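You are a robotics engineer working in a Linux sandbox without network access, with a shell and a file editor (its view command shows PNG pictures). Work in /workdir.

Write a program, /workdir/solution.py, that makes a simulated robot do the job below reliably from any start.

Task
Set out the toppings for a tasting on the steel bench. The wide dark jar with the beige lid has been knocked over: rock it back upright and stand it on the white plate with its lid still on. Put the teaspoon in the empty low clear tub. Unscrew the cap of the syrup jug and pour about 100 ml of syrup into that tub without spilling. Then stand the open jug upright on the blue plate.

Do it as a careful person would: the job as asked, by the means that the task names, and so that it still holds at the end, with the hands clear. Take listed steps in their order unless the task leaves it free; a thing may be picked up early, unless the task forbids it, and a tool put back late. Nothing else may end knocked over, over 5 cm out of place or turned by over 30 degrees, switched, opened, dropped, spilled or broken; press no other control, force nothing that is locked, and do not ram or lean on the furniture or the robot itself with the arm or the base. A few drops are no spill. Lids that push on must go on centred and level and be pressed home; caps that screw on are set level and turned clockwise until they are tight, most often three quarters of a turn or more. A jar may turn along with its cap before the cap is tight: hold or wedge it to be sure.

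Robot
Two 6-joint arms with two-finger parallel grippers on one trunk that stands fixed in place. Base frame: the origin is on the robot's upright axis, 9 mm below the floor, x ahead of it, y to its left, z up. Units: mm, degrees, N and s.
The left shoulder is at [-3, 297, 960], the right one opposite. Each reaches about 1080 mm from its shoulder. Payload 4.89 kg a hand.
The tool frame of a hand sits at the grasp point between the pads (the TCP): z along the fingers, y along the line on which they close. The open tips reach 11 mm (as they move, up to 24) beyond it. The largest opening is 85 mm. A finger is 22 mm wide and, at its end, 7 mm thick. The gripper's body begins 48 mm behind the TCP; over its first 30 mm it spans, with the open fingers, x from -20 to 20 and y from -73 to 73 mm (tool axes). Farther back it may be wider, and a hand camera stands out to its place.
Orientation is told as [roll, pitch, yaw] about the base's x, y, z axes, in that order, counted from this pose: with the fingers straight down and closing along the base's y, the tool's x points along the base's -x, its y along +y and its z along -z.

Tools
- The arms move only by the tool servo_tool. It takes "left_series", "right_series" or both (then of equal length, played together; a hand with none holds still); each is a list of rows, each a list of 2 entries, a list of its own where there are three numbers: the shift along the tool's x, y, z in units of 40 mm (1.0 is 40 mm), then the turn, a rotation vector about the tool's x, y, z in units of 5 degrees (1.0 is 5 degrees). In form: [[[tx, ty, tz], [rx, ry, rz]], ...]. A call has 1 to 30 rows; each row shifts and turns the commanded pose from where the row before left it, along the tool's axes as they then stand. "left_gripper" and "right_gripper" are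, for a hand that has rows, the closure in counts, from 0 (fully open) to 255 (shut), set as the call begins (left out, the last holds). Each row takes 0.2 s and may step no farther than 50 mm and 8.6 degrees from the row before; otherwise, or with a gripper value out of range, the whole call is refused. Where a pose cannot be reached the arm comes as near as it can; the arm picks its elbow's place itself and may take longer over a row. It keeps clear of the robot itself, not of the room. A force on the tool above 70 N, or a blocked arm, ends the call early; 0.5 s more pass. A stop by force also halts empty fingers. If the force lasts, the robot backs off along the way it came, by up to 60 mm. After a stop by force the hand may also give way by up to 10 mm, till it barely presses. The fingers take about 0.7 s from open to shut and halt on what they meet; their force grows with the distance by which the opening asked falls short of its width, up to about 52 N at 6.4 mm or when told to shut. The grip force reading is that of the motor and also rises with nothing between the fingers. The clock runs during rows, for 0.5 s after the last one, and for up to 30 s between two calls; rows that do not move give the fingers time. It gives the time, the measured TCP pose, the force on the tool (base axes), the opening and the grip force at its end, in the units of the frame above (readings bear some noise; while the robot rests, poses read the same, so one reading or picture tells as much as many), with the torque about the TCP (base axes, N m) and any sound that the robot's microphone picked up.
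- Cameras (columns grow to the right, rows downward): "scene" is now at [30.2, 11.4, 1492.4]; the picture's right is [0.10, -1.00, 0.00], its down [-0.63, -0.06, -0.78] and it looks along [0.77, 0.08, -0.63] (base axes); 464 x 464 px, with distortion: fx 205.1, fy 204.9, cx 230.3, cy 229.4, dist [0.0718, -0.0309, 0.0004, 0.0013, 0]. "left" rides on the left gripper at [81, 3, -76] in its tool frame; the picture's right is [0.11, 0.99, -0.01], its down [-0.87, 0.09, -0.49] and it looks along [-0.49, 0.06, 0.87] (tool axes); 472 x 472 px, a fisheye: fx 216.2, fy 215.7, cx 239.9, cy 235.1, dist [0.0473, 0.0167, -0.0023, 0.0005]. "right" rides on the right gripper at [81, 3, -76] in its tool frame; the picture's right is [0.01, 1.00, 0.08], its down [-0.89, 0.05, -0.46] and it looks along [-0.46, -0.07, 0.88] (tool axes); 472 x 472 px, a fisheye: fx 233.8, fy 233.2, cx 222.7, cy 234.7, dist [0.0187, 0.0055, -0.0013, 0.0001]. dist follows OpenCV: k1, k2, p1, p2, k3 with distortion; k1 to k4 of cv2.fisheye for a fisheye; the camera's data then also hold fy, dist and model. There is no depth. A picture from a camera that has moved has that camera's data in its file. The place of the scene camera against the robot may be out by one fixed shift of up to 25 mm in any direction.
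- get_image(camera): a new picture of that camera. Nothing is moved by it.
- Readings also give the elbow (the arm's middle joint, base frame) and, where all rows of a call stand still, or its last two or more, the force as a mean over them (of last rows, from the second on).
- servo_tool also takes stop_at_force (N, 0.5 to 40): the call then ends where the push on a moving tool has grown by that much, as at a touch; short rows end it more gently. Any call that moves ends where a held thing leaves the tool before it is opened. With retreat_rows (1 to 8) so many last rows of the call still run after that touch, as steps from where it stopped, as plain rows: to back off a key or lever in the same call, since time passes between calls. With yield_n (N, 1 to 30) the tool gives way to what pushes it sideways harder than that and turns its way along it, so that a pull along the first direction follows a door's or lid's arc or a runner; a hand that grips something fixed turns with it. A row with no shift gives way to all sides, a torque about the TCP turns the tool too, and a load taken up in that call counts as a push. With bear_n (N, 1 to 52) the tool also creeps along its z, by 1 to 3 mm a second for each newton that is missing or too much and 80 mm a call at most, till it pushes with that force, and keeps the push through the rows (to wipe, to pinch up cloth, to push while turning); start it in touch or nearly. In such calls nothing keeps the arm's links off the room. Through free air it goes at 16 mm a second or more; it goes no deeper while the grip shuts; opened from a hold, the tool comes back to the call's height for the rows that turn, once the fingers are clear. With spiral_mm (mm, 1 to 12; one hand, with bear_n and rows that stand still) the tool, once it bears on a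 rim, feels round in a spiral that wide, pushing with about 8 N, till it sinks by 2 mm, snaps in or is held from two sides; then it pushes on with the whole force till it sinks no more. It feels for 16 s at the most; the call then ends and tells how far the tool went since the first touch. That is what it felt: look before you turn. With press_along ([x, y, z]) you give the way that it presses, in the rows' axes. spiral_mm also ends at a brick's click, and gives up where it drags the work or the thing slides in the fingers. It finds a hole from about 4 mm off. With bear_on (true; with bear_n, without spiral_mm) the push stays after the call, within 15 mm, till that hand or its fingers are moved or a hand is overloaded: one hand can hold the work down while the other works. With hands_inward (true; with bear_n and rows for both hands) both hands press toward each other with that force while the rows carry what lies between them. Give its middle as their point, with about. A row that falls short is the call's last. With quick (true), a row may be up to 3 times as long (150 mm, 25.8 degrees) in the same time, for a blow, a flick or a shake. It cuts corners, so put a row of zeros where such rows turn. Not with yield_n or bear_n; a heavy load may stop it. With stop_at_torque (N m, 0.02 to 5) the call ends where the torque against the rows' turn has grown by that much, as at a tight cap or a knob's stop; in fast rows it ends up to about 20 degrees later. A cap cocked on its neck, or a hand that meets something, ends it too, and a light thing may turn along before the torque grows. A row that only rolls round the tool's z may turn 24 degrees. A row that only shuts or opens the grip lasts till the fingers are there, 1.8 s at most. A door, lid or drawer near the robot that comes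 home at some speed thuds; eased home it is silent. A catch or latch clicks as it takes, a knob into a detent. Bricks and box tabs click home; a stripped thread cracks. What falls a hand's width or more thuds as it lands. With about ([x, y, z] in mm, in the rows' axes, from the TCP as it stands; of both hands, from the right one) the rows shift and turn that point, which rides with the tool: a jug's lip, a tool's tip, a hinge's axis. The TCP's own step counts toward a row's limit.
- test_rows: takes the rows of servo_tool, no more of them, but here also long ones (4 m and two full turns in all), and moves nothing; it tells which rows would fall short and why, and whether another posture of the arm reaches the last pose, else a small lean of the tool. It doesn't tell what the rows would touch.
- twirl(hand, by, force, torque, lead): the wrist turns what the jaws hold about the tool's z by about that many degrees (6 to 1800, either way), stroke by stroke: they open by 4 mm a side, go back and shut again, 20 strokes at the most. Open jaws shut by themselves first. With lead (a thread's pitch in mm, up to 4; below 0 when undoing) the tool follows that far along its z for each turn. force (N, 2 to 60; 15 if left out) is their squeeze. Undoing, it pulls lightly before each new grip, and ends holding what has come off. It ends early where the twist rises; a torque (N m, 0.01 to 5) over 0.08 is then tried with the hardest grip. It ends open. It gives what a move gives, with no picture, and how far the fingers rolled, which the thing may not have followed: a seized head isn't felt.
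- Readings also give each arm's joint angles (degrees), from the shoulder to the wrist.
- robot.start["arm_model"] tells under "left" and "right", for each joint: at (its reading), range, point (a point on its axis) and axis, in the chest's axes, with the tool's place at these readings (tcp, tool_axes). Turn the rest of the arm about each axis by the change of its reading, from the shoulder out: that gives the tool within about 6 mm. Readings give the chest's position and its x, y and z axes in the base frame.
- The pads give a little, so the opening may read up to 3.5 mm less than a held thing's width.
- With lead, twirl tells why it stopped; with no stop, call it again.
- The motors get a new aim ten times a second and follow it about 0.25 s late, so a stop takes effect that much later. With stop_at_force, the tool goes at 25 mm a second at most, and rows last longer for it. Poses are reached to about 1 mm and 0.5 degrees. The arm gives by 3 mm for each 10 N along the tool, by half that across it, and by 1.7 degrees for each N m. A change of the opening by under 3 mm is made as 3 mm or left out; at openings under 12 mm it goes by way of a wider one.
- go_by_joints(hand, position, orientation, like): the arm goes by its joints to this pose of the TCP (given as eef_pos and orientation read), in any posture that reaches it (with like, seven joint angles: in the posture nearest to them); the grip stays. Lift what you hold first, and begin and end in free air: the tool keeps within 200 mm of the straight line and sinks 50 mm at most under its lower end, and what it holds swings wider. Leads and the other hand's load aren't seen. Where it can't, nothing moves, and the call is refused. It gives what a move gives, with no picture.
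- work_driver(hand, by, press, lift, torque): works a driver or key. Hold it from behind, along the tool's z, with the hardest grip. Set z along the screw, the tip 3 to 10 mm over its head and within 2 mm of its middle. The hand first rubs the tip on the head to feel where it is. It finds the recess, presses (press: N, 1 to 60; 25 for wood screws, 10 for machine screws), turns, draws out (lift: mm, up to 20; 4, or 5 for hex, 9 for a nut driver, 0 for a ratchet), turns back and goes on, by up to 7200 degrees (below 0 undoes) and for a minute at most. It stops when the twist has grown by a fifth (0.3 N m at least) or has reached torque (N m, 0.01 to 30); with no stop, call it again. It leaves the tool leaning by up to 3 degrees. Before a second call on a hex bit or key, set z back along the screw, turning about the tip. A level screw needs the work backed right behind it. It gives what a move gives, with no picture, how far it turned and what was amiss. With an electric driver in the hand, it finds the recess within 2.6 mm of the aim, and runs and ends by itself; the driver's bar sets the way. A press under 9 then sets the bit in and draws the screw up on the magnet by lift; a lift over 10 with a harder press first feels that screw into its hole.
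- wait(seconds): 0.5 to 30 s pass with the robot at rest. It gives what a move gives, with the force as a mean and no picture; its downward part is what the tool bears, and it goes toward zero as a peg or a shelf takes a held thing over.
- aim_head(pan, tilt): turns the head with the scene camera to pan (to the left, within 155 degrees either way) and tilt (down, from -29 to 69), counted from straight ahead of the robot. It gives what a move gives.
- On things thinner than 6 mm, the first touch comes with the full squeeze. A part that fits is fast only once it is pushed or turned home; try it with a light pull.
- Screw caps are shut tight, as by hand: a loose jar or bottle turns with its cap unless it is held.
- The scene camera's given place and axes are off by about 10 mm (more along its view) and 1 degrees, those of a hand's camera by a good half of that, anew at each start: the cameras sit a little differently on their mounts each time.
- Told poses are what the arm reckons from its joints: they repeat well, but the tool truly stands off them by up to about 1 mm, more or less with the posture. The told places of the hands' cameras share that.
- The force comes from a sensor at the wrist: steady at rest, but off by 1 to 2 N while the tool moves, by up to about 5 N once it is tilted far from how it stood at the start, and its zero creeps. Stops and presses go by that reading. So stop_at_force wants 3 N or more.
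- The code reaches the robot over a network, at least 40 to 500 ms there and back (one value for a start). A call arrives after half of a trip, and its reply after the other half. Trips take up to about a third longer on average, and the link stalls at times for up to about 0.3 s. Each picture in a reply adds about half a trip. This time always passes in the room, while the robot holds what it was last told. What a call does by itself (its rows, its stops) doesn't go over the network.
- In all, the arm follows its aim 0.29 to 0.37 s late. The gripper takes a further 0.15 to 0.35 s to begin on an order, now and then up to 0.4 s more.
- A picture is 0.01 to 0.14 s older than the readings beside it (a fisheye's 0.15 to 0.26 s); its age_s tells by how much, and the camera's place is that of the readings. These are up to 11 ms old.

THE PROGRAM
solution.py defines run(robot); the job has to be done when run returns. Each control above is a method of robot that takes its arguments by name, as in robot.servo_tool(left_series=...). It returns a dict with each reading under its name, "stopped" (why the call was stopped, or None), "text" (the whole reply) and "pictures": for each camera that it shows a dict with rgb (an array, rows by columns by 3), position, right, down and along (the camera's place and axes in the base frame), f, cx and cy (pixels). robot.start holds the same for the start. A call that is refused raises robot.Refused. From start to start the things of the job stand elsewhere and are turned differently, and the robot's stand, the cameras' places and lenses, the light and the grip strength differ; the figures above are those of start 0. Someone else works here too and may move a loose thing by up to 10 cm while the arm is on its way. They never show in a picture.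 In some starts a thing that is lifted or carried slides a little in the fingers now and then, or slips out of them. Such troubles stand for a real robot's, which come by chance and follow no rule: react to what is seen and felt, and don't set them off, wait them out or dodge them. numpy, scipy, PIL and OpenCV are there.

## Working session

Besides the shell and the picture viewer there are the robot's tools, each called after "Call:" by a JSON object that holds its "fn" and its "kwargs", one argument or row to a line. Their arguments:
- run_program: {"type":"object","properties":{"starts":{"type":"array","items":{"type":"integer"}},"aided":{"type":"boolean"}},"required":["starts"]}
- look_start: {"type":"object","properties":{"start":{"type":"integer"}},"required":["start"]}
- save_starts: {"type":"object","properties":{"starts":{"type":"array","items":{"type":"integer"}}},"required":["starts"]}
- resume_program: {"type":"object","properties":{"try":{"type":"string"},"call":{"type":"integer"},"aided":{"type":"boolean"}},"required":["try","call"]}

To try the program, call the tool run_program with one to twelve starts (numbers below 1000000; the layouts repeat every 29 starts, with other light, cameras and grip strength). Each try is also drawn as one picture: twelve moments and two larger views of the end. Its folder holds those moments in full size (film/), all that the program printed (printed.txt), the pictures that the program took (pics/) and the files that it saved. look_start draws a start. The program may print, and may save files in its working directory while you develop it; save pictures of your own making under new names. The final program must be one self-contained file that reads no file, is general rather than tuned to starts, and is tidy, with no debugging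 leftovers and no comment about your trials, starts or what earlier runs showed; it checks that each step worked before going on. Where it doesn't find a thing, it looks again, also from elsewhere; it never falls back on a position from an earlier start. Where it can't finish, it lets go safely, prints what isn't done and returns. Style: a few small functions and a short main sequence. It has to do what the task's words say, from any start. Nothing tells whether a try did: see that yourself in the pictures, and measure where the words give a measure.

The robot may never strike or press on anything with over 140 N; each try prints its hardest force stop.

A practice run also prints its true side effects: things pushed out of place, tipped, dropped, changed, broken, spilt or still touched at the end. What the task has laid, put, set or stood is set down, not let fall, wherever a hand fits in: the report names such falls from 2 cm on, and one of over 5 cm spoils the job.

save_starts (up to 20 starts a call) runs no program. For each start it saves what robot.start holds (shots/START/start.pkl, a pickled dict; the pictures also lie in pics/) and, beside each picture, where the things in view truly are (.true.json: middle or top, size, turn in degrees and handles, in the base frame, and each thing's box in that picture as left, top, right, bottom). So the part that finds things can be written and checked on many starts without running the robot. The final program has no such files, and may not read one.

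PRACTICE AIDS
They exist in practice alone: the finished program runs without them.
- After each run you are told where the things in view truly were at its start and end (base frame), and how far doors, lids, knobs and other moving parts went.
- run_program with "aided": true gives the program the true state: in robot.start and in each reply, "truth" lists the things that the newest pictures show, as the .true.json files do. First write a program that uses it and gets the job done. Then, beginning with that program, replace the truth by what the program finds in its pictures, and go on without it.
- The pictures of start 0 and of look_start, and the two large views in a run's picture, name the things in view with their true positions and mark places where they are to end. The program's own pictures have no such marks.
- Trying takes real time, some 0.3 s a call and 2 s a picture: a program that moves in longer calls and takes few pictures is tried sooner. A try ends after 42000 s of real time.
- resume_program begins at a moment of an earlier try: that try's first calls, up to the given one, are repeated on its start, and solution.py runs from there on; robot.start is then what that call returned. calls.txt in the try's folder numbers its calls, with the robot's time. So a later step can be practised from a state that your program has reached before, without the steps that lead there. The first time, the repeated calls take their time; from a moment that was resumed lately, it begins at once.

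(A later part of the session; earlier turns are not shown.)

```bash
cd /workdir && cat src/f_steps.py
```

```text
# ---------------------------------------------------------------- the jar and the spoon
# A step looks at how things stand, returns True if its part is done, and otherwise makes one move toward that.

def drag(bench, plate, goal):
    """Slide a plate to a place, with the fingertips pressed lightly on its middle."""
    centre = bench.things[plate][0]
    for pitch, arm, turned in itertools.product((90, 65, 45), bench.arms_for(centre), fanned(30, 60)):
        touch = holding(bench.floor(centre), pitched(bearing(centre - arm.base) + turned, pitch), SHUT_TIPS)
        if bench.allows(arm, [shifted(touch, HOVER), touch, shifted(touch, goal - centre)], 0, bench.posts(plate)):
            with handling(bench, arm, FINGERTIPS):
                bench.touch(arm, touch, 20)
                arm.move(shifted(arm.aim, -5 * UP), shifted(arm.aim, goal - centre - 5 * UP), step=5)
                print("DEV drag", arm.read("force"))
            return


def on_plate(bench, name, plate):
    """Whether a thing stands on the middle of a plate; if not, carry it there.

    If it slipped on the way and shoved the plate, it is stood aside first and the plate is slid back.
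    """
    (at, yaw), centre = bench.things[name], bench.things[plate][0]
    home = bench.homes.pop(plate, centre)
    if apart(home, centre) > 35:
        if apart(home, at) < 146:
            bench.homes[plate] = home
            spots = [spot for spot in bench.free_spots(at, 70, name) if apart(spot, home) > 170]
            bring(bench, name, [upright(spot, yaw) for spot in spots[:20]])
        else:
            drag(bench, plate, home)
    elif apart(at, centre) > 30:
        bring(bench, name, [upright(bench.floor(centre), yaw + turned) for turned in fanned(15)], onto=plate)
    else:
        return True
    return False


def rocking(at, yaw, pitch, spin, drag):
    """Tool poses that raise the lying jar by its lid, over the edge of its base.

    The hand turns with the jar. To keep that within reach, the jar may spin as it rises, and be drawn closer.
    """
    poses = []
    for angle in range(0, 91, 6):
        lid = turn(Y, angle) @ [-148, 0, 46]
        edge = [147 - min(drag, lid[0] + 148), 0, np.interp(angle, [0, 45, 90], [-1, -3, -1])]
        axes = turn(Y, angle) @ turn(X, spin * angle / 90) @ pitched(0, pitch)
        poses.append(within(upright(at, yaw), (edge + lid, axes)))
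    return poses


def plan_rocking(bench, posts):
    """An arm, its way, and the place where the jar comes to stand; None if there is no way."""
    at, yaw = bench.things["lying jar"]
    grasps = [(arm, pitch) for pitch in (50, 60, 42, 72) for arm in bench.arms_for(at)
              if bench.allows(arm, [(at + 45 * UP, pitched(yaw, pitch))], OPEN, posts)]
    for spin, drag in sorted(grid(fanned(45, 135), range(0, 151, 50)), key=lambda way: abs(way) @ [2, 1]):
        stand = at + (193 - drag) * heading(yaw)
        if gap(np.array([[*stand, 48]]), posts) < 0 or all(apart(stand, arm.base) > 975 for arm in bench.arms):
            continue
        for arm, pitch in grasps:
            way = rocking(at, yaw, pitch, spin, drag)
            if bench.allows(arm, [shifted(way[0], HOVER), *way, shifted(way[-1], HOVER)], OPEN, posts, spare=1):
                return arm, way, stand
    return None


def rock_upright(bench):
    arm, way, stand = planned(bench, lambda posts: plan_rocking(bench, posts), "lying jar")
    hold = HOLDS["lying jar"]
    with handling(bench, arm, hold):
        shift = approach(bench, arm, "lying jar", way[0], hold)
        seize(arm, hold)
        arm.move(*[shifted(pose, shift) for pose in way], step=10, swing=5)
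        bench.things["jar"] = stand, bench.things.pop("lying jar")[1]


def stand_jar(bench):
    bench.locate("white plate")
    if bench.locate("jar", "lying jar") == "lying jar":
        rock_upright(bench)
        return False
    return on_plate(bench, "jar", "white plate")


def leaning_in(at, yaw):
    """The frame of a spoon that is about to rest in a tub, bowl down and handle over the rim."""
    return within(upright(at, yaw), (np.array([11, 0, 14]), turn(Y, 42)))


def find_tub(bench):
    """Find the tub by its rim and, unless that is known, see from above whether and which way the spoon leans in it."""
    at, _ = bench.things[bench.locate("tub")]
    if "leaning spoon" in bench.things and apart(at, bench.things["leaning spoon"][0]) < 12:
        return
    guesses = at * [1, 1, 0] + grid([-3, 0, 3], [-3, 0, 3], range(0, 360, 4))
    scores = scorer(bench.inspect("leaning spoon", at), leaning_spoon, at[2], 2)(guesses)
    print("DEV leaning", scores.max().round(2), guesses[scores.argmax()])
    if scores.max() > KINDS["leaning spoon"].sure or "leaning spoon" in bench.things:
        bench.forget("spoon")
        bench.things["leaning spoon"] = at, guesses[scores.argmax(), 2]


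def put_spoon(bench):
    find_tub(bench)
    if "leaning spoon" in bench.things:
        return True
    bench.locate("spoon")
    tub_at, yaw = bench.things["tub"][0], bench.things["spoon"][1]
    rest, _ = plan_station(bench, "jug", "spoon")
    yaws = [yaw + turned for turned in fanned(15) if abs(wrap(yaw + turned - bearing(tub_at - rest))) > 85]
    bring(bench, "spoon", [leaning_in(tub_at, angle) for angle in yaws], onto="tub")
    return False


# ---------------------------------------------------------------- the syrup
# The full jug is too heavy to be tipped in the fingers alone. So they pinch its handle like a hinge, and the front
# edge of its base, the heel, rests on the unscrewed cap; that also lifts the neck over the rim of the tub.

HANGING = 22        # the jug's tilt when it hangs by its handle
STEEPEST = 88
REST_TO_TUB = 209
PORTION, ENOUGH = 100, 88       # ml
ML_PER_DEGREE = 25


def tilted(at, yaw, tilt):
    """The frame of a jug that stood there and has been tipped over its heel, away from its handle."""
    heel, axes = np.array([-45, 0, 4]), turn(Y, -tilt)
    return within(upright(at, yaw), (heel - axes @ heel, axes))


def by_handle(frame, pitch, sag=0):
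    """The tool pose that pinches the bend of the handle, with the camera looking over the jug."""
    return holding(frame[0] + frame[1] @ [43, 0, 178 + sag], pitched(bearing(frame[1][:, 1]) + 90, pitch, 180), 11)


def pouring(rest, tub_at, tilt, steepest, sag=0):
    """The tool pose with the heel on the cap; the jug is drawn back as needed to keep its shoulder off the rim."""
    way = unit(tub_at - rest)
    frame = tilted(tub_at - 255 * way + np.interp(tilt, [40, 60], [16, 20]) * UP, bearing(-way), tilt)
    lip = frame[0] + frame[1] @ [-16, 0, 205]
    return by_handle(shifted(frame, min(0, (tub_at - lip) @ way - 26) * way), min(45 + tilt, steepest), sag)


def lifting(at, yaw, turning=True):
    """Tool poses that tip the jug up by its handle till it hangs, with or without the hand turning along."""
    way = [by_handle(tilted(at, yaw, tilt), 45 + turning * tilt) for tilt in np.linspace(0, HANGING, 5)]
    return [*way, shifted(way[-1], 32 * UP)]


def plan_pour(bench, rest, *but, spare=0):
    """The arm and its steepest pitch for a pour with the cap at `rest`, or None."""
    tub_at, spoon_in_tub = bench.things["tub"][0], bench.things.get("leaning spoon")
    way, but = unit(tub_at - rest), ("tub", "leaning spoon", "cap", *but)
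    strip = rest + along(-25, 120, 6) * way
    if (abs(apart(rest, tub_at) - REST_TO_TUB) > 7 or bench.room(rest, *but) < 45 + 2 * spare
            or gap(np.insert(strip, 3, 55 + 2 * spare, axis=1), bench.posts(*but)) < 0
            or (spoon_in_tub and abs(wrap(bearing(way) - spoon_in_tub[1])) < 55 + spare)):
        return None
    for steepest, arm in itertools.product((100, 88, 75), bench.arms_for(tub_at)):
        poses = [pouring(rest, tub_at, tilt, steepest) for tilt in np.linspace(HANGING, STEEPEST, 7)]
        if bench.allows(arm, [shifted(poses[0], HOVER / 2), *poses], 10, bench.posts(*but), spare):
            return arm, steepest
    return None


def over_cap(arm, at):
    return at + 217 * UP + HOVER, pitched(bearing(at - arm.base), 90)


def is_stand(bench, arm, at, yaw, rest, *but, spare=0):
    """Whether the jug, standing so, can be unscrewed and then be lifted onto the cap by its handle."""
    if not 110 + spare < apart(at, rest) < 270 - 2 * spare or bench.room(at, "cap", *but) < 60 + 2 * spare:
        return False
    posts, way = bench.posts("cap", *but), lifting(at, yaw)
    swept = np.insert(at - along(0, 45, 2) * heading(yaw) + along(0, 85, 2) * UP, 3, 58 + 2 * spare, axis=1)
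    return (gap(swept, posts) > 0 and bench.allows(arm, [shifted(way[0], HOVER), *way], 35, posts, spare)
            and ("cap" in bench.things or bench.allows(arm, [over_cap(arm, at)], 60, posts, spare)))


def cap_rests(bench, *but):
    """Places for the cap from which an arm can pour, the best first, each with that arm and the margin to plan with."""
    ring = bench.things["tub"][0] - REST_TO_TUB * heading(np.array(fanned(4)))
    lying = [bench.things["cap"][0]] if "cap" in bench.things else []
    for rests, spare, margin in ((lying, 0, 8), (lying, 0, 3), (ring, 5, 8), (ring, 2, 3)):
        plans = [(rest, *plan) for rest in rests if (plan := plan_pour(bench, rest, *but, spare=spare))]
        plans.sort(key=lambda plan: -3 * plan[2] - min(110, bench.room(plan[0], "cap", *but)))
        yield from ((rest, arm, margin) for rest, arm, _ in plans)


def plan_station(bench, jug, *but):
    """A place for the cap, and the frames that the jug may be moved to for the pour; none if it can stay."""
    jug_at, jug_yaw = bench.things[jug]
    for rest, arm, margin in cap_rests(bench, jug, *but):
        behind = bearing(rest - bench.things["tub"][0])
        if abs(wrap(jug_yaw - behind)) < 115 and is_stand(bench, arm, jug_at, jug_yaw, rest, jug, *but):
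            return rest, []
        spots = [jug_at, *(rest + along(122, 242, 6)[:, None] * ROUND).reshape(-1, 3)]
        spots.sort(key=lambda at: 3 * apart(at, rest) + apart(at, jug_at))
        stands = (upright(at, behind + turned) for at in spots for turned in fanned(25, 100)
                  if is_stand(bench, arm, at, behind + turned, rest, jug, *but, spare=margin))
        if stands := list(itertools.islice(stands, 60)):
            return rest, stands
    raise Blocked("there is no room to pour beside the tub")


def loosen(arm, place, azimuth):
    """Break the cap loose while pressing the jug onto the bench, harder if it turns along."""
    for press in (10, 15, 20):
        arm.move(*[(place - press * UP, pitched(azimuth + turned, 90)) for turned in (0, 30)], step=4, swing=3)
        twist = abs(arm.read("wrist_torque")[2])
        print("DEV loosen", press, twist, arm.read("force"), arm.read("grasp_force"))
        azimuth += 30
        arm.move((place, pitched(azimuth, 90)), step=4)
        if twist < 0.15:
            break
    return azimuth


def plan_unscrew(bench, rest):
    """An arm that can work on the cap from above, and its pose for setting the cap down."""
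    at, _ = bench.things["jug"]
    spots = [rest, *bench.free_spots(rest, 75)]
    for spot, arm, turned in itertools.product(spots, bench.arms_for(at), fanned(30, 150)):
        on_bench = spot + 29 * UP, pitched(bearing(spot - arm.base) + turned, 90)
        way = [over_cap(arm, at), shifted(on_bench, 220 * UP), on_bench]
        if bench.allows(arm, way, HOLDS["jug"].opening, bench.posts()):
            return arm, on_bench
    raise Blocked("no arm has a way to set the cap down")


def unscrew(bench, rest):
    arm, on_bench = plan_unscrew(bench, rest)
    hold, place = HOLDS["jug"], bench.things["jug"][0] + 217 * UP
    middle = bearing(place - arm.base)
    with handling(bench, arm, hold):
        place = place + approach(bench, arm, "jug", (place, pitched(middle - 45, 90)), hold)
        seize(arm, hold)
        azimuth = loosen(arm, place, middle - 45)
        for stroke in range(4):
            arm.grip(hold.opening)
            arm.move(*[(place, pitched(angle, 90)) for angle in np.linspace(azimuth, middle - 105, 4)], swing=8.5)
            empty, azimuth = arm.push(), middle + 105
            seize(arm, hold)
            helix = [(place + turned / 105 * UP, pitched(middle - 105 + turned, 90)) for turned in (70, 140, 210)]
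            arm.move(*helix, swing=8.5)
            place = arm.aim[0]
            if stroke > 0:
                arm.move(shifted(arm.aim, 8 * UP), step=4)
                load = empty - arm.push()
                print("DEV lift", stroke, load, arm.read("opening"))
                if load < 3:
                    break
                arm.move(shifted(arm.aim, -8 * UP), step=4)
        else:
            raise Trouble("the cap doesn't come off")
        bench.things["open jug"] = bench.things.pop("jug")
        bench.things["cap"] = bench.floor(on_bench[0]), 0
        above = shifted(arm.aim, 30 * UP)
        arm.move(above, (above[0], pitched(middle, 90)), *[shifted(on_bench, up * UP) for up in (220, 25)], step=25)
        set_down(arm, on_bench)


def open_syrup(bench):
    find_tub(bench)
    if bench.locate("jug", "open jug") == "open jug":
        return True
    rest, stands = plan_station(bench, "jug")
    if stands:
        bring(bench, "jug", lowest_first(bench, "jug", stands))
    else:
        unscrew(bench, rest)
    return False


def meter(bench, tilting):
    """Pour in short dips, looking into the tub after each, till it holds the portion or no more comes."""
    tub_at, tilt, flow, dry = bench.things["tub"][0], 70, 0, 0
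    bench.syrup = syrup_in(bench.view, tub_at)
    while bench.syrup < 0.95 * PORTION and dry < 3:
        seconds = np.clip((PORTION - bench.syrup) / max(flow, 15), 0.6, 3 if flow > 1.5 else 1)
        if tilt == STEEPEST and dry:
            seconds = 6
        dip = [tilt - 4, *[tilt] * int(1 + 5 * seconds), tilt - 4, tilt - 8]
        bench.active.move(*map(tilting, dip), step=8, swing=3)
        before, bench.syrup = bench.syrup, syrup_in(bench.picture(), tub_at)
        flow = (bench.syrup - before) / (seconds + 0.3)
        print("DEV pour", round(tilt, 1), round(seconds, 1), round(bench.syrup), round(flow, 1), bench.active.read("force"), bench.active.read("wrist_torque"), bench.active.read("opening"))
        dry += tilt == STEEPEST and flow < 2
        tilt += (bench.syrup - before) / ML_PER_DEGREE + np.interp(flow, [0, 3, 6, 12], [1.7, 0.7, 0, -1])
        tilt = min(tilt, STEEPEST)
    bench.pours += 1


def land_heel(arm, pose):
    """Lower the hanging jug till the cap bears its heel. Returns how far it has sagged in the fingers."""
    touched = arm.follow([shifted(pose, -8 * UP)], step=1, stop_at_force=6)
    sag = arm.aim[0][2] - pose[0][2] - 4
    print("DEV landed", bool(touched), sag.round(1), arm.read("force"))
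    if not touched or not holds(arm, HANDLE) or abs(sag) > 5.5:
        raise Trouble("the jug has slid in the fingers")
    return sag


def pour(bench, arm, steepest):
    def tilting(tilt):
        return pouring(bench.things["cap"][0], bench.things["tub"][0], tilt, steepest, sag)

    (at, yaw), sag = bench.things["open jug"], 0
    with handling(bench, arm, HANDLE):
        at = at + approach(bench, arm, "open jug", lifting(at, yaw)[0], HANDLE)
        pinch(arm, HANDLE)
        back = [*lifting(at, yaw, turning=False), shifted(tilting(HANGING), 16 * UP)]
        try:
            arm.move(*lifting(at, yaw), back[-1], step=10, swing=3)
            sag = land_heel(arm, tilting(HANGING))
            tipping = [tilting(tilt) for tilt in range(HANGING, 65, 6)]
            back += tipping
            arm.move(*tipping, step=10, swing=3)
            check_target(bench, "tub")
            meter(bench, tilting)
        finally:
            if holds(arm, HANDLE):
                arm.move(*back[progress(arm, back)::-1], step=10, swing=3)


def pour_syrup(bench):
    if bench.syrup > ENOUGH or bench.pours == 3:
        return True
    find_tub(bench)
    bench.locate("cap")
    bench.locate("open jug")
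    rest, stands = plan_station(bench, "open jug")
    if stands:
        bring(bench, "open jug", lowest_first(bench, "open jug", stands))
    elif apart(rest, bench.things["cap"][0]) > 0:
        bring(bench, "cap", [upright(rest, turned) for turned in fanned(30)])
    else:
        pour(bench, *plan_pour(bench, rest, "open jug"))
    return False


def stand_jug(bench):
    bench.locate("blue plate")
    bench.locate("open jug")
    return on_plate(bench, "open jug", "blue plate")
```

```bash
cd /workdir && ls runs | tail -20; for s in 0 4 12; do echo "=== $s"; cat runs/045_start$s*/log.txt | cut -c1-170 | head -90; done; cat tmp/chaos.py tmp/chaos_jar.py; cat dev/rec.py; cat build.sh
```

```text
044_start0
044_start1
044_start105
044_start113
044_start12
044_start2
044_start3
044_start4
044_start5
044_start6
044_start8
044_start9
045_start0
045_start1
045_start12
045_start19
045_start3
045_start4
045_start8
045_start9
=== 0
[0 t0 p-1] ===== take_stock <0m>
[20 t40 p5] see jug 1.44 [760.8  -8.5 859.5] 213 err [-2.5 -1.7  0.5] -1 tilt 0 <1m>
[23 t47 p6] see lying jar 1.38 [708.1 162.1 859.5] 9 err [3.8 0.2 7.5] 4 tilt 90 <1m>
[27 t58 p7] see white plate 1.96 [768.9 331.5 859.5] 0 err [ 3.9 -0.5  0.5]  tilt 0 <2m>
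[30 t63 p8] see blue plate 2.48 [1024.3   15.2  859.5] 0 err [2.3 0.2 0.5]  tilt 0 <2m>
[34 t76 p9] see spoon 1.19 [ 939.8 -334.5  859.5] 100 err [-0.1  4.2  0.5] 0 tilt 0 <2m>
[37 t82 p10] see tub 1.62 [ 719.3 -272.2  859.5] 0 err [ 3.3 -0.2  0.5]  tilt 0 <3m>
[40 t93 p10] STOP stopped in row 24 (right hand): the force on the tool changed by as much as was asked; the commanded pose now  <3m>
[42 t96 p10] level 859.5 857.8 [859.0] <3m>
[42 t96 p10] ===== stand_jar <3m>
[46 t105 p11] see white plate 1.95 [769.6 331.5 857.8] 0 err [ 4.6 -0.5 -1.2]  tilt 0 <3m>
[49 t108 p12] see lying jar 1.51 [706.6 162.5 857.8] 7 err [2.3 0.6 5.8] 2 tilt 90 <3m>
[49 t108 p12] approach lying jar left pitch 50 <3m>
[52 t112 p13] DEV hover lying jar 0.81 [-0.1  0.5  0. ] <3m>
[56 t118 p13] grip 81.3 51.4 <4m>
[64 t136 p14] see white plate 1.95 [769.7 330.5 857.8] 0 err [ 4.7 -1.5 -1.2]  tilt 0 <4m>
[67 t141 p15] see jar 1.59 [901.5 190.3 857.8] 0 err [ 1.5  0.3 -1.2]  tilt 0 <4m>
[67 t141 p15] approach jar left pitch 70 <4m>
[70 t146 p16] DEV hover jar 0.76 [ 1.8 -0.3  0. ] <5m>
[74 t152 p16] grip 80.2 51.8 <5m>
[77 t158 p16] CHAOS drop at 128 <5m>
[80 t162 p16] Looking again, as chaos. <5m>
[86 t169 p18] see white plate 1.95 [741.  363.5 857.8] 0 err [ 6.  -4.5 -1.2]  tilt 0 <5m>
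[92 t176 p20] see jar 1.59 [838.5 258.2 857.8] 0 err [ 1.5 -1.8 -1.2]  tilt 0 <6m>
[92 t176 p20] approach jar left pitch 90 <6m>
[95 t180 p21] DEV hover jar 0.81 [-0.3  0.9  0. ] <6m>
[99 t186 p21] grip 80.9 51.6 <6m>
[109 t201 p22] see white plate 1.94 [740.3 362.8 857.8] 0 err [ 5.3 -5.2 -1.2]  tilt 0 <6m>
[112 t206 p23] see jar 1.65 [857.7 172.1 857.8] 0 err [ 1.7 -1.9 -1.2]  tilt 0 <6m>
[115 t217 p23] STOP stopped in row 23 (left hand): the force on the tool changed by as much as was asked; the commanded pose now l <7m>
[116 t220 p23] DEV drag [-1.9  1.4 10.1] <7m>
[125 t232 p25] see white plate 1.94 [771.4 331.1 857.8] 0 err [ 5.4 -4.9 -1.2]  tilt 0 <7m>
[128 t236 p26] see jar 1.63 [857.5 172.3 857.8] 0 err [ 1.5 -1.7 -1.2]  tilt 0 <7m>
[128 t236 p26] approach jar left pitch 90 <7m>
[131 t240 p27] DEV hover jar 0.82 [0.  1.2 0. ] <7m>
[135 t247 p27] grip 80.9 51.9 <8m>
[138 t251 p27] CHAOS drop at 120 <8m>
[141 t255 p27] Looking again, as chaos. <8m>
[147 t262 p29] see white plate 1.94 [758.  369.  857.8] 0 err [ 5.   3.  -1.2]  tilt 0 <8m>
[150 t266 p30] see jar 1.56 [834.8 228.8 857.8] 0 err [ 2.8  1.8 -1.2]  tilt 0 <8m>
[150 t266 p30] approach jar left pitch 90 <8m>
[153 t270 p31] DEV hover jar 0.8 [-0.9 -1.8  0. ] <8m>
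[157 t276 p31] grip 79.9 51.3 <9m>
[167 t291 p32] see white plate 1.95 [758.4 370.4 857.8] 0 err [ 5.4  4.4 -1.2]  tilt 0 <9m>
[170 t295 p33] see jar 1.63 [857.1 175.5 857.8] 0 err [ 2.1  1.5 -1.2]  tilt 0 <9m>
[173 t307 p33] STOP stopped in row 24 (left hand): the force on the tool changed by as much as was asked; the commanded pose now l <9m>
[174 t310 p33] DEV drag [0.  2.2 9.6] <10m>
[183 t322 p35] see white plate 1.94 [772.1 331.3 857.8] 0 err [ 5.1  3.3 -1.2]  tilt 0 <10m>
[186 t326 p36] see jar 1.60 [857.9 175.6 857.8] 0 err [ 2.9  1.6 -1.2]  tilt 0 <10m>
[186 t326 p36] approach jar left pitch 90 <10m>
[189 t330 p37] DEV hover jar 0.82 [-0.3 -1.8  0. ] <10m>
[193 t336 p37] grip 79.9 51.6 <10m>
[197 t342 p38] DEV target white plate 0.39 [-3.8 -2.5  0. ] <11m>
[205 t355 p39] see white plate 1.52 [770.8 329.3 857.8] 0 err [ 3.8  1.3 -1.2]  tilt 0 <11m>
[208 t358 p40] see jar 1.51 [772.6 332.2 863.8] 0 err [ 2.6  1.2 -1.2]  tilt 0 <11m>
[208 t358 p40] ===== capped_on_plate <11m>
[211 t365 p41] see blue plate 2.44 [1021.8   16.8  857.8] 0 err [-0.2  1.8 -1.2]  tilt 0 <11m>
[214 t369 p42] see jug 1.58 [763.4  -4.8 857.8] 213 err [ 0.1  1.9 -1.2] -1 tilt 0 <11m>
[214 t369 p42] approach jug left pitch 30 <11m>
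[217 t376 p43] DEV hover jug 0.64 [ 3.3 -5.7  0. ] <11m>
[221 t383 p43] grip 40.8 51.0 <12m>
[224 t391 p43] CHAOS drop at 128 <12m>
[227 t395 p43] Looking again, as chaos. <12m>
[233 t406 p45] see blue plate 1.84 [1063.    18.7  857.8] 0 err [ 2.   1.7 -1.2]  tilt 0 <12m>
[241 t426 p47] see jug 1.72 [910.1   0.3 857.8] 201 err [-1.6 -1.2 -1.2] -1 tilt 0 <13m>
[241 t426 p47] approach jug left pitch 45 <13m>
[246 t442 p48] DEV hover jug 0.75 [ 2.8 -2.   0. ] <14m>
[250 t449 p48] grip 40.8 50.8 <14m>
[260 t466 p49] see blue plate 2.52 [1063.4   18.4  857.8] 0 err [ 2.4  1.4 -1.2]  tilt 0 <14m>
[263 t470 p50] see jug 1.65 [839.3   0.2 857.8] 202 err [-0.4  0.7 -1.2] 0 tilt 0 <15m>
[266 t475 p51] see blue plate 2.52 [1063.4   18.5  857.8] 0 err [ 2.4  1.5 -1.2]  tilt 0 <15m>
[269 t480 p52] see jug 1.66 [839.2   0.2 857.8] 202 err [-0.5  0.7 -1.2] 0 tilt 0 <15m>
[269 t480 p52] Looking again, as no arm has a way to move the jug. <16m>
[272 t517 p53] see blue plate 2.39 [1063.7   14.2  857.8] 0 err [ 2.7 -2.8 -1.2]  tilt 0 <17m>
[275 t524 p54] see jug 1.47 [840.2   0.5 857.8] 203 err [ 0.5  1.  -1.2] 1 tilt 0 <17m>
[275 t524 p54] Looking again, as no arm has a way to move the jug. <18m>
[279 t566 p55] see blue plate 2.45 [1065.9   20.   857.8] 0 err [ 4.9  3.  -1.2]  tilt 0 <19m>
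[282 t572 p56] see jug 1.49 [836.5   0.1 857.8] 201 err [-3.2  0.6 -1.2] -1 tilt 0 <20m>
[282 t572 p56] Looking again, as no arm has a way to move the jug. <20m>
[286 t612 p57] see blue plate 2.43 [1062.7   11.8  857.8] 0 err [ 1.7 -5.2 -1.2]  tilt 0 <22m>
[289 t616 p58] see jug 1.57 [837.5  -3.2 857.8] 202 err [-2.2 -2.7 -1.2] 0 tilt 0 <22m>
[289 t616 p58] Looking again, as no arm has a way to move the jug. <23m>
[292 t650 p59] see blue plate 2.18 [1056.4   13.   857.8] 0 err [-4.6 -4.  -1.2]  tilt 0 <24m>
[295 t654 p60] see jug 1.47 [837.4  -2.9 857.8] 202 err [-2.3 -2.4 -1.2] 0 tilt 0 <24m>
[295 t654 p60] Looking again, as no arm has a way to move the jug. <25m>
[298 t692 p61] see blue plate 2.43 [1066.4   20.3  857.8] 0 err [ 5.4  3.3 -1.2]  tilt 0 <26m>
[301 t698 p62] see jug 1.42 [836.7   0.1 857.8] 201 err [-3.   0.6 -1.2] -1 tilt 0 <26m>
[301 t698 p62] Looking again, as no arm has a way to move the jug. <27m>
[305 t738 p63] see blue plate 2.41 [1062.8   11.8  857.8] 0 err [ 1.8 -5.2 -1.2]  tilt 0 <28m>
[308 t742 p64] see jug 1.55 [837.4  -2.9 857.8] 202 err [-2.3 -2.4 -1.2] 0 tilt 0 <28m>
=== 4
[0 t0 p-1] ===== take_stock <0m>
[20 t44 p5] see jug 1.57 [665.7 -10.7 849. ] 256 err [-1.1 -0.6 -1. ] -2 tilt 0 <1m>
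[24 t57 p6] see lying jar 1.42 [726.4 252.4 849. ] 3 err [-0.6  1.2  6. ] 4 tilt 90 <2m>
[27 t62 p7] see white plate 1.93 [750.8 425.  849. ] 0 err [-0.2  1.  -1. ]  tilt 0 <2m>
[30 t68 p8] see blue plate 2.53 [923.   11.6 849. ] 0 err [-1.   0.6 -1. ]  tilt 0 <2m>
[34 t82 p9] see spoon 1.24 [ 952.2 -270.4  849. ] 98 err [ 1.7  0.1 -1. ] 0 tilt 0 <3m>
[37 t90 p10] see tub 1.64 [ 730.4 -227.1  849. ] 0 err [-0.6 -1.1 -1. ]  tilt 0 <3m>
[40 t103 p10] STOP stopped in row 23 (right hand): the force on the tool changed by as much as was asked; the commanded pose now  <3m>
[42 t106 p10] level 849.0 850.5 [850.0] <3m>
[42 t106 p10] ===== stand_jar <3m>
[46 t117 p11] see white plate 1.93 [750.1 425.  850.5] 0 err [-0.9  1.   0.5]  tilt 0 <3m>
[49 t121 p12] see lying jar 1.38 [726.1 252.2 850.5] 3 err [-0.9  1.   7.5] 4 tilt 90 <4m>
[49 t121 p12] approach lying jar left pitch 50 <4m>
[52 t126 p13] DEV hover lying jar 0.75 [ 0.2 -1.5  0. ] <4m>
[56 t134 p13] grip 81.9 82.4 <4m>
[64 t154 p14] see white plate 1.95 [750.8 426.  850.5] 0 err [-0.2  2.   0.5]  tilt 0 <5m>
[67 t160 p15] see jar 1.67 [922.1 260.8 850.5] 0 err [-0.9 -1.2  0.5]  tilt 0 <5m>
[67 t160 p15] approach jar left pitch 70 <5m>
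[70 t167 p16] DEV hover jar 0.8 [2.1 0.6 0. ] <5m>
[74 t175 p16] grip 80.0 80.2 <5m>
[77 t182 p16] CHAOS drop at 95 <6m>
[80 t187 p16] Looking again, as chaos. <6m>
[83 t191 p17] see white plate 1.93 [743.4 430.  850.5] 0 err [-0.6  2.   0.5]  tilt 0 <6m>
[92 t206 p20] see lying jar 1.55 [975.9 269.  850.5] 142 err [110.  -85.1   4.5] 180 tilt 90 <6m>
[92 t206 p20] Looking again, as no arm has a way to move the lying jar. <6m>
[95 t212 p21] see white plate 1.95 [743.4 428.  850.5] 0 err [-0.6  0.   0.5]  tilt 0 <6m>
[98 t218 p22] see lying jar 1.56 [976.5 266.4 850.5] 142 err [110.7 -87.7   4.5] -180 tilt 90 <7m>
[98 t218 p22] Looking again, as no arm has a way to move the lying jar. <7m>
[101 t224 p23] see white plate 1.93 [744.8 428.  850.5] 0 err [0.8 0.  0.5]  tilt 0 <7m>
[104 t229 p24] see lying jar 1.49 [975.8 266.8 850.5] 142 err [110.  -87.3   4.5] 180 tilt 90 <7m>
[104 t229 p24] Looking again, as no arm has a way to move the lying jar. <7m>
[107 t236 p25] see white plate 1.93 [743.8 430.4 850.5] 0 err [-0.2  2.4  0.5]  tilt 0 <7m>
[110 t242 p26] see lying jar 1.59 [975.5 268.7 850.5] 141 err [109.6 -85.4   4.5] 179 tilt 90 <7m>
[110 t242 p26] Looking again, as no arm has a way to move the lying jar. <7m>
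[113 t248 p27] see white plate 1.95 [744.4 428.  850.5] 0 err [0.4 0.  0.5]  tilt 0 <7m>
[116 t253 p28] see lying jar 1.54 [976.7 266.1 850.5] 142 err [110.8 -88.    4.5] -180 tilt 90 <8m>
[116 t253 p28] Looking again, as no arm has a way to move the lying jar. <8m>
[119 t259 p29] see white plate 1.93 [743.8 429.4 850.5] 0 err [-0.2  1.4  0.5]  tilt 0 <8m>
[122 t265 p30] see lying jar 1.54 [975.8 267.1 850.5] 142 err [110.  -87.    4.5] 180 tilt 90 <8m>
[122 t265 p30] Looking again, as no arm has a way to move the lying jar. <8m>
[125 t271 p31] see white plate 1.93 [743.4 430.4 850.5] 0 err [-0.6  2.4  0.5]  tilt 0 <8m>
[128 t277 p32] see lying jar 1.54 [975.2 269.1 850.5] 140 err [109.4 -85.    4.5] 178 tilt 90 <8m>
[128 t277 p32] Looking again, as no arm has a way to move the lying jar. <8m>
[131 t283 p33] see white plate 1.95 [743.4 427.4 850.5] 0 err [-0.6 -0.6  0.5]  tilt 0 <8m>
[134 t289 p34] see lying jar 1.50 [976.4 265.5 850.5] 142 err [110.6 -88.6   4.5] -180 tilt 90 <8m>
[134 t289 p34] Looking again, as no arm has a way to move the lying jar. <8m>
[137 t295 p35] see white plate 1.92 [744.1 427.4 850.5] 0 err [ 0.1 -0.6  0.5]  tilt 0 <9m>
[140 t300 p36] see lying jar 1.52 [975.6 267.3 850.5] 142 err [109.8 -86.8   4.5] 180 tilt 90 <9m>
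[140 t300 p36] Looking again, as no arm has a way to move the lying jar. <9m>
[143 t307 p37] see white plate 1.93 [744.1 428.6 850.5] 0 err [0.1 0.6 0.5]  tilt 0 <9m>
[146 t313 p38] see lying jar 1.58 [975.5 269.4 850.5] 142 err [109.7 -84.7   4.5] 180 tilt 90 <9m>
[146 t313 p38] Looking again, as no arm has a way to move the lying jar. <9m>
[146 t313 p38] Stopping, as it failed too often. Not done: standing the jar on the white plate; jug. <9m>
=== 12
[0 t0 p-1] ===== take_stock <0m>
[20 t35 p5] see jug 1.55 [ 700.6 -118.5  844. ] 223 err [-0.2 -1.3 -3. ] -2 tilt 0 <1m>
[23 t42 p6] see lying jar 1.48 [794.1 178.  844. ] 358 err [-1.3  1.6  4. ] 4 tilt 90 <1m>
[27 t54 p7] see white plate 1.96 [823.8 311.2 844. ] 0 err [ 2.8 -0.8 -3. ]  tilt 0 <2m>
[30 t62 p8] see blue plate 2.57 [1016.6 -202.   844. ] 0 err [ 2.6 -1.  -3. ]  tilt 0 <2m>
[35 t76 p9] see spoon 1.18 [ 959.2 -386.7  844. ] 355 err [ 3.4 -2.6 -3. ] 0 tilt 0 <2m>
[38 t83 p10] see tub 1.62 [ 746.7 -426.3  844. ] 0 err [-0.3 -1.3 -3. ]  tilt 0 <3m>
[41 t94 p10] STOP stopped in row 23 (right hand): the force on the tool changed by as much as was asked; the commanded pose now  <3m>
[43 t97 p10] level 844.0 846.2 [847.0] <3m>
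[43 t97 p10] ===== stand_jar <3m>
[47 t106 p11] see white plate 1.92 [822.4 311.2 846.2] 0 err [ 1.4 -0.8 -0.8]  tilt 0 <3m>
[50 t109 p12] see lying jar 1.40 [795.7 176.4 846.2] 358 err [0.4 0.1 6.2] 4 tilt 90 <3m>
[50 t109 p12] approach lying jar left pitch 50 <3m>
[53 t113 p13] DEV hover lying jar 0.73 [-0.3  0.3  0. ] <3m>
[57 t120 p13] grip 81.6 59.3 <4m>
[65 t144 p14] see white plate 1.94 [822.1 310.9 846.2] 0 err [ 1.1 -1.1 -0.8]  tilt 0 <4m>
[68 t150 p15] see jar 1.56 [1003.6  168.2  846.2] 0 err [ 0.6 -0.8 -0.8]  tilt 0 <5m>
[68 t150 p15] approach jar left pitch 50 <5m>
[71 t157 p16] DEV hover jar 0.45 [3.6 0.9 0. ] <5m>
[75 t163 p16] grip 80.0 59.4 <5m>
[78 t169 p16] CHAOS drop at 77 <5m>
[81 t173 p16] Looking again, as chaos. <5m>
[87 t178 p18] WEAK white plate 0.66 [844.1 297.5 846.2] 0 err [ 21.1 -12.5  22.2]  tilt 15 <6m>
[90 t182 p19] WEAK white plate 0.86 [838.1 305.5 846.2] 0 err [15.1 -4.5 22.2]  tilt 15 <6m>
[93 t186 p20] WEAK white plate 0.77 [841.5 307.5 846.2] 0 err [18.5 -2.5 22.2]  tilt 15 <6m>
[96 t191 p21] see jar 1.08 [888.9 259.9 846.2] 0 err [ 5.9 -1.1 -5.8]  tilt 3 <6m>
[96 t191 p21] approach jar left pitch 90 <6m>
[99 t195 p22] DEV hover jar 0.36 [-5.4  1.8  0. ] <6m>
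[102 t199 p22] STOP stopped in row 6 (left hand): the force on the tool changed by as much as was asked; the commanded pose now li <6m>
[105 t204 p22] Looking again, as the left arm stopped in row 6 (left hand): the force on the tool changed by as much as was asked; the commanded pose now lies on the row'
[108 t208 p23] WEAK white plate 0.75 [840.1 307.2 846.2] 0 err [17.1 -2.8 22.2]  tilt 15 <6m>
[111 t214 p24] WEAK white plate 0.69 [847.4 298.2 846.2] 0 err [ 24.4 -11.8  22.2]  tilt 15 <7m>
[114 t218 p25] WEAK white plate 0.84 [836.1 307.2 846.2] 0 err [13.1 -2.8 22.2]  tilt 15 <7m>
[117 t221 p26] see jar 1.21 [885.5 266.8 846.2] 0 err [ 3.5  5.8 -5.8]  tilt 3 <7m>
[117 t221 p26] approach jar left pitch 90 <7m>
[120 t226 p27] DEV hover jar 0.35 [-3.4 -6.3  0. ] <7m>
[123 t230 p27] STOP stopped in row 6 (left hand): the force on the tool changed by as much as was asked; the commanded pose now li <7m>
[126 t233 p27] Looking again, as the left arm stopped in row 6 (left hand): the force on the tool changed by as much as was asked; the commanded pose now lies on the row'
[129 t237 p28] WEAK white plate 0.81 [836.8 305.6 846.2] 0 err [13.8 -4.4 22.2]  tilt 15 <7m>
[132 t241 p29] WEAK white plate 0.72 [839.8 307.9 846.2] 0 err [16.8 -2.1 22.2]  tilt 15 <7m>
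[135 t246 p30] WEAK white plate 0.72 [848.5 297.2 846.2] 0 err [ 25.5 -12.8  22.2]  tilt 15 <8m>
[138 t252 p31] see jar 1.19 [885.5 263.3 846.2] 0 err [ 3.5  3.3 -5.8]  tilt 3 <8m>
[138 t252 p31] approach jar left pitch 90 <8m>
[141 t255 p32] DEV hover jar 0.37 [ 6.9 -0.   0. ] <8m>
[144 t259 p32] STOP stopped in row 6 (left hand): the force on the tool changed by as much as was asked; the commanded pose now li <8m>
[146 t262 p32] NOTE left hand out of reach, approached as far as the arm can row 6 (row 6: joint 3 at its end (1 is at the shoulder); short by 12.0 mm and 0.0 degrees) <8
[147 t262 p32] Looking again, as the left arm stopped in row 6 (left hand): the force on the tool changed by as much as was asked; the commanded pose now lies on the row'
[150 t267 p33] WEAK white plate 0.68 [846.5 296.6 846.2] 0 err [ 22.5 -13.4  22.2]  tilt 15 <8m>
[153 t271 p34] WEAK white plate 0.87 [836.4 305.6 846.2] 0 err [12.4 -4.4 22.2]  tilt 15 <8m>
[156 t275 p35] WEAK white plate 0.80 [839.8 309.6 846.2] 0 err [15.8 -0.4 22.2]  tilt 15 <8m>
[159 t280 p36] see jar 1.13 [887.5 259.8 846.2] 0 err [ 5.5 -0.2 -5.8]  tilt 3 <9m>
[159 t280 p36] approach jar left pitch 90 <9m>
[162 t284 p37] DEV hover jar 0.36 [-6.4  0.   0. ] <9m>
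[165 t287 p37] STOP stopped in row 6 (left hand): the force on the tool changed by as much as was asked; the commanded pose now li <9m>
[168 t291 p37] Looking again, as the left arm stopped in row 6 (left hand): the force on the tool changed by as much as was asked; the commanded pose now lies on the row'
[171 t296 p38] WEAK white plate 0.77 [840.1 310.6 846.2] 0 err [16.1  0.6 22.2]  tilt 15 <9m>
[174 t302 p39] WEAK white plate 0.70 [848.1 298.  846.2] 0 err [ 24.1 -12.   22.2]  tilt 15 <9m>
[177 t306 p40] WEAK white plate 0.88 [836.4 305.7 846.2] 0 err [12.4 -4.3 22.2]  tilt 15 <9m>
[180 t309 p41] see jar 1.21 [885.5 266.4 846.2] 0 err [ 4.5  6.4 -5.8]  tilt 3 <9m>
[180 t309 p41] approach jar left pitch 90 <9m>
[183 t313 p42] DEV hover jar 0.36 [-3.7  0.6  0. ] <9m>
[187 t319 p42] grip 80.8 58.8 <10m>
[190 t323 p42] CHAOS drop at 58 <10m>
[193 t327 p42] Looking again, as chaos. <10m>
[196 t330 p43] WEAK white plate 0.86 [830.4 309.7 846.2] 0 err [10.4 -1.3 18.2]  tilt 14 <10m>
[199 t334 p44] WEAK white plate 0.78 [830.4 309.  846.2] 0 err [10.4 -2.  18.2]  tilt 14 <10m>
[202 t340 p45] WEAK white plate 0.76 [847.4 299.3 846.2] 0 err [ 27.4 -11.7  18.2]  tilt 14 <10m>
[208 t348 p47] see jar 1.49 [907.  219.2 846.2] 0 err [ 10.  -13.8   2.2]  tilt 14 <10m>
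[208 t348 p47] approach jar left pitch 70 <10m>
[211 t353 p48] DEV hover jar 0.42 [7.2 4.2 0. ] <11m>
[214 t357 p48] STOP stopped in row 7 (left hand): the force on the tool changed by as much as was asked; the commanded pose now li <11m>
[217 t361 p48] Looking again, as the left arm stopped in row 7 (left hand): the force on the tool changed by as much as was asked; the commanded pose now lies on the row'
[223 t368 p50] WEAK white plate 0.71 [834.8 291.7 846.2] 0 err [ 14.8 -19.3  18.2]  tilt 15 <11m>
[226 t372 p51] WEAK white plate 0.86 [830.8 309.1 846.2] 0 err [10.8 -1.9 18.2]  tilt 15 <11m>
[229 t376 p52] WEAK white plate 0.73 [830.8 308.1 846.2] 0 err [10.8 -2.9 18.2]  tilt 15 <11m>
[232 t380 p53] see jar 1.59 [908.  218.5 846.2] 0 err [ 12.  -14.5   2.2]  tilt 14 <11m>
[232 t380 p53] approach jar left pitch 70 <11m>
[235 t384 p54] DEV hover jar 0.42 [3.  0.3 0. ] <11m>
[239 t391 p54] grip 80.4 59.6 <12m>
[243 t396 p55] DEV target white plate 0.42 [-12.9   8.    0. ] <12m>
[249 t407 p55] Looking again, as the white plate has moved. <12m>
[255 t414 p57] WEAK white plate 0.70 [830.8 323.6 846.2] 0 err [13.8  9.6 19.2]  tilt 14 <13m>
[261 t423 p59] WEAK white plate 0.64 [841.4 303.9 846.2] 0 err [ 24.4 -10.1  19.2]  tilt 14 <13m>
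[264 t426 p60] see white plate 1.02 [832.2 316.8 846.2] 0 err [15.2  2.8 19.2]  tilt 14 <13m>
[267 t430 p61] see jar 1.52 [905.2 216.2 846.2] 0 err [ 9.2 -8.8  2.2]  tilt 10 <13m>
[267 t430 p61] approach jar left pitch 70 <13m>
[270 t434 p62] DEV hover jar 0.56 [ 3.  -1.8  0. ] <13m>
[274 t441 p62] grip 81.6 59.6 <13m>
[278 t446 p63] DEV target white plate 0.45 [-16.3   1.1   0. ] <13m>
[286 t459 p64] see white plate 1.31 [817.3 317.4 846.2] 0 err [ 2.3 -0.6 -0.8]  tilt 0 <14m>

# dev: drop the carried thing on its way
import random as _rnd
_carry, _move, _CH = carry, Arm.move, dict(left=3, goal=None)
def carry(bench, name, goals, onto=None):
    _rnd.seed(int(bench.level * 1000) + _CH['left'])
    _CH['goal'] = (bench.things[onto][0], _rnd.uniform(*_RANGE), HOLDS[name].opening) if onto and _CH['left'] else None
    try: return _carry(bench, name, goals, onto)
    finally: _CH['goal'] = None
def _chaos_move(arm, *poses, **o):
    if _CH['goal'] and o.get('step') == 20:
        at, dist, opening = _CH['goal']; _CH['goal'] = None; _CH['left'] -= 1
        way = [p for a, b in zip((arm.aim, *poses), poses) for p in slid(a, b, 6)[1:]]
        k = next((i for i, p in enumerate(way) if apart(p[0], at) < dist), len(way) - 1)
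        _move(arm, *poses[:k // 5], way[k], **o)
        arm.grip(opening); print('CHAOS drop at', round(apart(arm.aim[0], at)))
        arm.reply[arm.name + '_grasp_force'] = 0
        raise Trouble('chaos')
    return _move(arm, *poses, **o)
Arm.move = _chaos_move
_RANGE = 55, 150
def capped_on_plate(bench):
    if not _CH.get('jug'): _CH.update(jug=1, left=2)
    bench.locate("blue plate"); bench.locate("jug")
    return on_plate(bench, "jug", "blue plate")
_CH['left'] = 2
STEPS = {k: v for k, v in STEPS.items() if v in (Bench.take_stock, stand_jar)}
STEPS['jug'] = capped_on_plate


# ---- development only: record every picture with the truth
import pickle as _pickle, builtins as _bi, time as _time
_T0 = _time.time()
np.set_printoptions(precision=1, suppress=True, linewidth=170)
_run = run
_LOG = open('log.txt', 'w')
def print(*a, **k):
    for f in [_LOG] + [None] * str(a[0]).startswith(('The', 'Stopping')):
        _bi.print(f"[{REC.n} t{REC.last['time_s']:.0f} p{len(REC.log)-1}]", *a, f"<{(_time.time() - _T0) / 60:.0f}m>", flush=True, file=f)
class _Rec:
    def __init__(s, robot):
        s.__dict__.update(_r=robot, log=[], last=robot.start, tag='', n=0, states={}, calls=[])
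    def __getattr__(s, name):
        f = getattr(s._r, name)
        if name in ('start', 'Refused'): return f
        def g(**k):
            r = f(**k); s.n += 1
            assert s.n < 460, 'dev limit'
            if name == 'get_image':
                c = dict(r['pictures'][k['camera']]); c['png'] = cv2.imencode('.png', c.pop('rgb'))[1]
                s.log.append(dict(pic=c, cam=k['camera'], truth=r.get('truth'), tag=s.tag, call=s.n,
                                  reply={a: b for a, b in s.last.items() if a not in ('pictures', 'text', 'truth', 'arm_model')}))
                if s.tag == 'pour': print('   true', [(t['name'][-7:], t['tilt'], t['centre']) for t in r.get('truth') or [] if 'jug' in t['name']])
            else:
                s.last = r
                s.calls.append((s.n, {a: b for a, b in r.items() if a not in ('pictures', 'text', 'truth', 'arm_model')}))
                if r['stopped']: print('STOP', r['stopped'][:110])
                for key in r:
                    if 'reach' in key or 'sound' in key or 'hear' in key: print('NOTE', key, str(r[key])[:150])
            return r
        return g
def _tagged(owner, name, tag, after=None):
    f = owner[name] if isinstance(owner, dict) else getattr(owner, name)
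    def g(*a, **k):
        old, REC.tag = REC.tag, tag(*a)
        try: r = f(*a, **k)
        finally: REC.tag = old
        if after: after(r, *a)
        return r
    if isinstance(owner, dict): owner[name] = g
    else: setattr(owner, name, g)
def _true(name):
    key = {'lying jar': 'spread jar', 'jar': 'spread jar', 'jug': 'syrup jug', 'open jug': 'syrup jug', 'cap': 'jug cap', 'spoon': 'teaspoon'}.get(name, 'side plate' if 'plate' in name else 'portion tub')
    for t in REC.log[-1]['truth'] or []:
        if key in t['name']:
            c = np.array([*t['centre'][:2], t['foot_top_z'][0]]); yaw = t['yaw']
            if name == 'lying jar': yaw = yaw % 180 - 90
            yield c + heading(yaw) * {'lying jar': -70, 'jug': -4, 'open jug': -4, 'spoon': 47}.get(name, 0), yaw, t['tilt']
def _confirmed(r, bench, names, *a):
    belief, r, at, yaw = r
    t = min(_true(r), key=lambda t: apart(t[0], at), default=None)
    print('see' if belief >= 1 else 'WEAK', r, '%.2f' % belief, at, round(yaw), *(['err', at - t[0], round(wrap(yaw - t[1])) if r in ('jug', 'open jug', 'spoon', 'lying jar') else '', 'tilt', t[2]] if t else []))
_tagged(Bench, 'examine', lambda b, names, name, *a: name, _confirmed)
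_tagged(Bench, 'survey', lambda *a: 'survey')
_tagged(Bench, 'feel_level', lambda *a: '', lambda r, b: print('level', b.level, r, [float(t[0][2]) for t in _true('tub')]))
_tagged(globals(), 'approach', lambda b, arm, name, pose, *a: (print('approach', name, arm.name, 'pitch', round(np.degrees(np.arcsin(-pose[1][2, 2].clip(-1, 1))))), 'hover ' + name)[1])
_tagged(globals(), 'meter', lambda *a: 'pour')
_tagged(globals(), 'check_target', lambda b, name: 'target ' + name)
_tagged(globals(), 'pinch', lambda *a: '', lambda r, arm, *a: print('pinch', arm.read('opening'), arm.read('grasp_force')))
_tagged(globals(), 'seize', lambda *a: '', lambda r, arm, *a: print('grip', arm.read('opening'), arm.read('grasp_force')))
_tagged(globals(), 'persist', lambda step, b, *a: (print('=====', step.__name__), REC.states.update({REC.n: _pickle.dumps(({k: v for k, v in b.__dict__.items() if k not in ('robot', 'arms', 'active', 'view')}, b.active and b.active.name, [{k: v for k, v in a.__dict__.items() if k not in ('robot', 'reply')} for a in b.arms]))}), step.__name__)[2])
def run(robot):
    global REC
    REC = _Rec(robot)
    if '_RESUME' in globals():
        n, first, blob = _RESUME; REC.n = n
        state, active, arms = _pickle.loads(blob); todo = [False]
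        def init(b, r):
            b.__dict__.update(state); b.robot = r; b.arms = [Arm.__new__(Arm) for _ in arms]; b.view = None
            for a, d in zip(b.arms, arms): a.__dict__.update(d, robot=r, reply=r.start)
            b.active = next(a for a in b.arms if a.name == active)
        Bench.__init__ = init
        old = persist
        def skip(step, *a):
            todo[0] |= step.__name__ == first
            return old(step, *a) if todo[0] else None
        globals()['persist'] = skip
    try: _run(REC)
    finally:
        _pickle.dump(dict(start=robot.start, log=REC.log[:60], states=REC.states, calls=REC.calls), open('rec.pkl', 'wb'))
        for k in range(60, len(REC.log), 60): _pickle.dump(REC.log[k:k + 60], open(f'rec{k:03d}.pkl', 'wb'))
#!/bin/sh
cd /workdir; cat src/*.py "$@" dev/rec.py > solution.py; python3 -m py_compile solution.py
```

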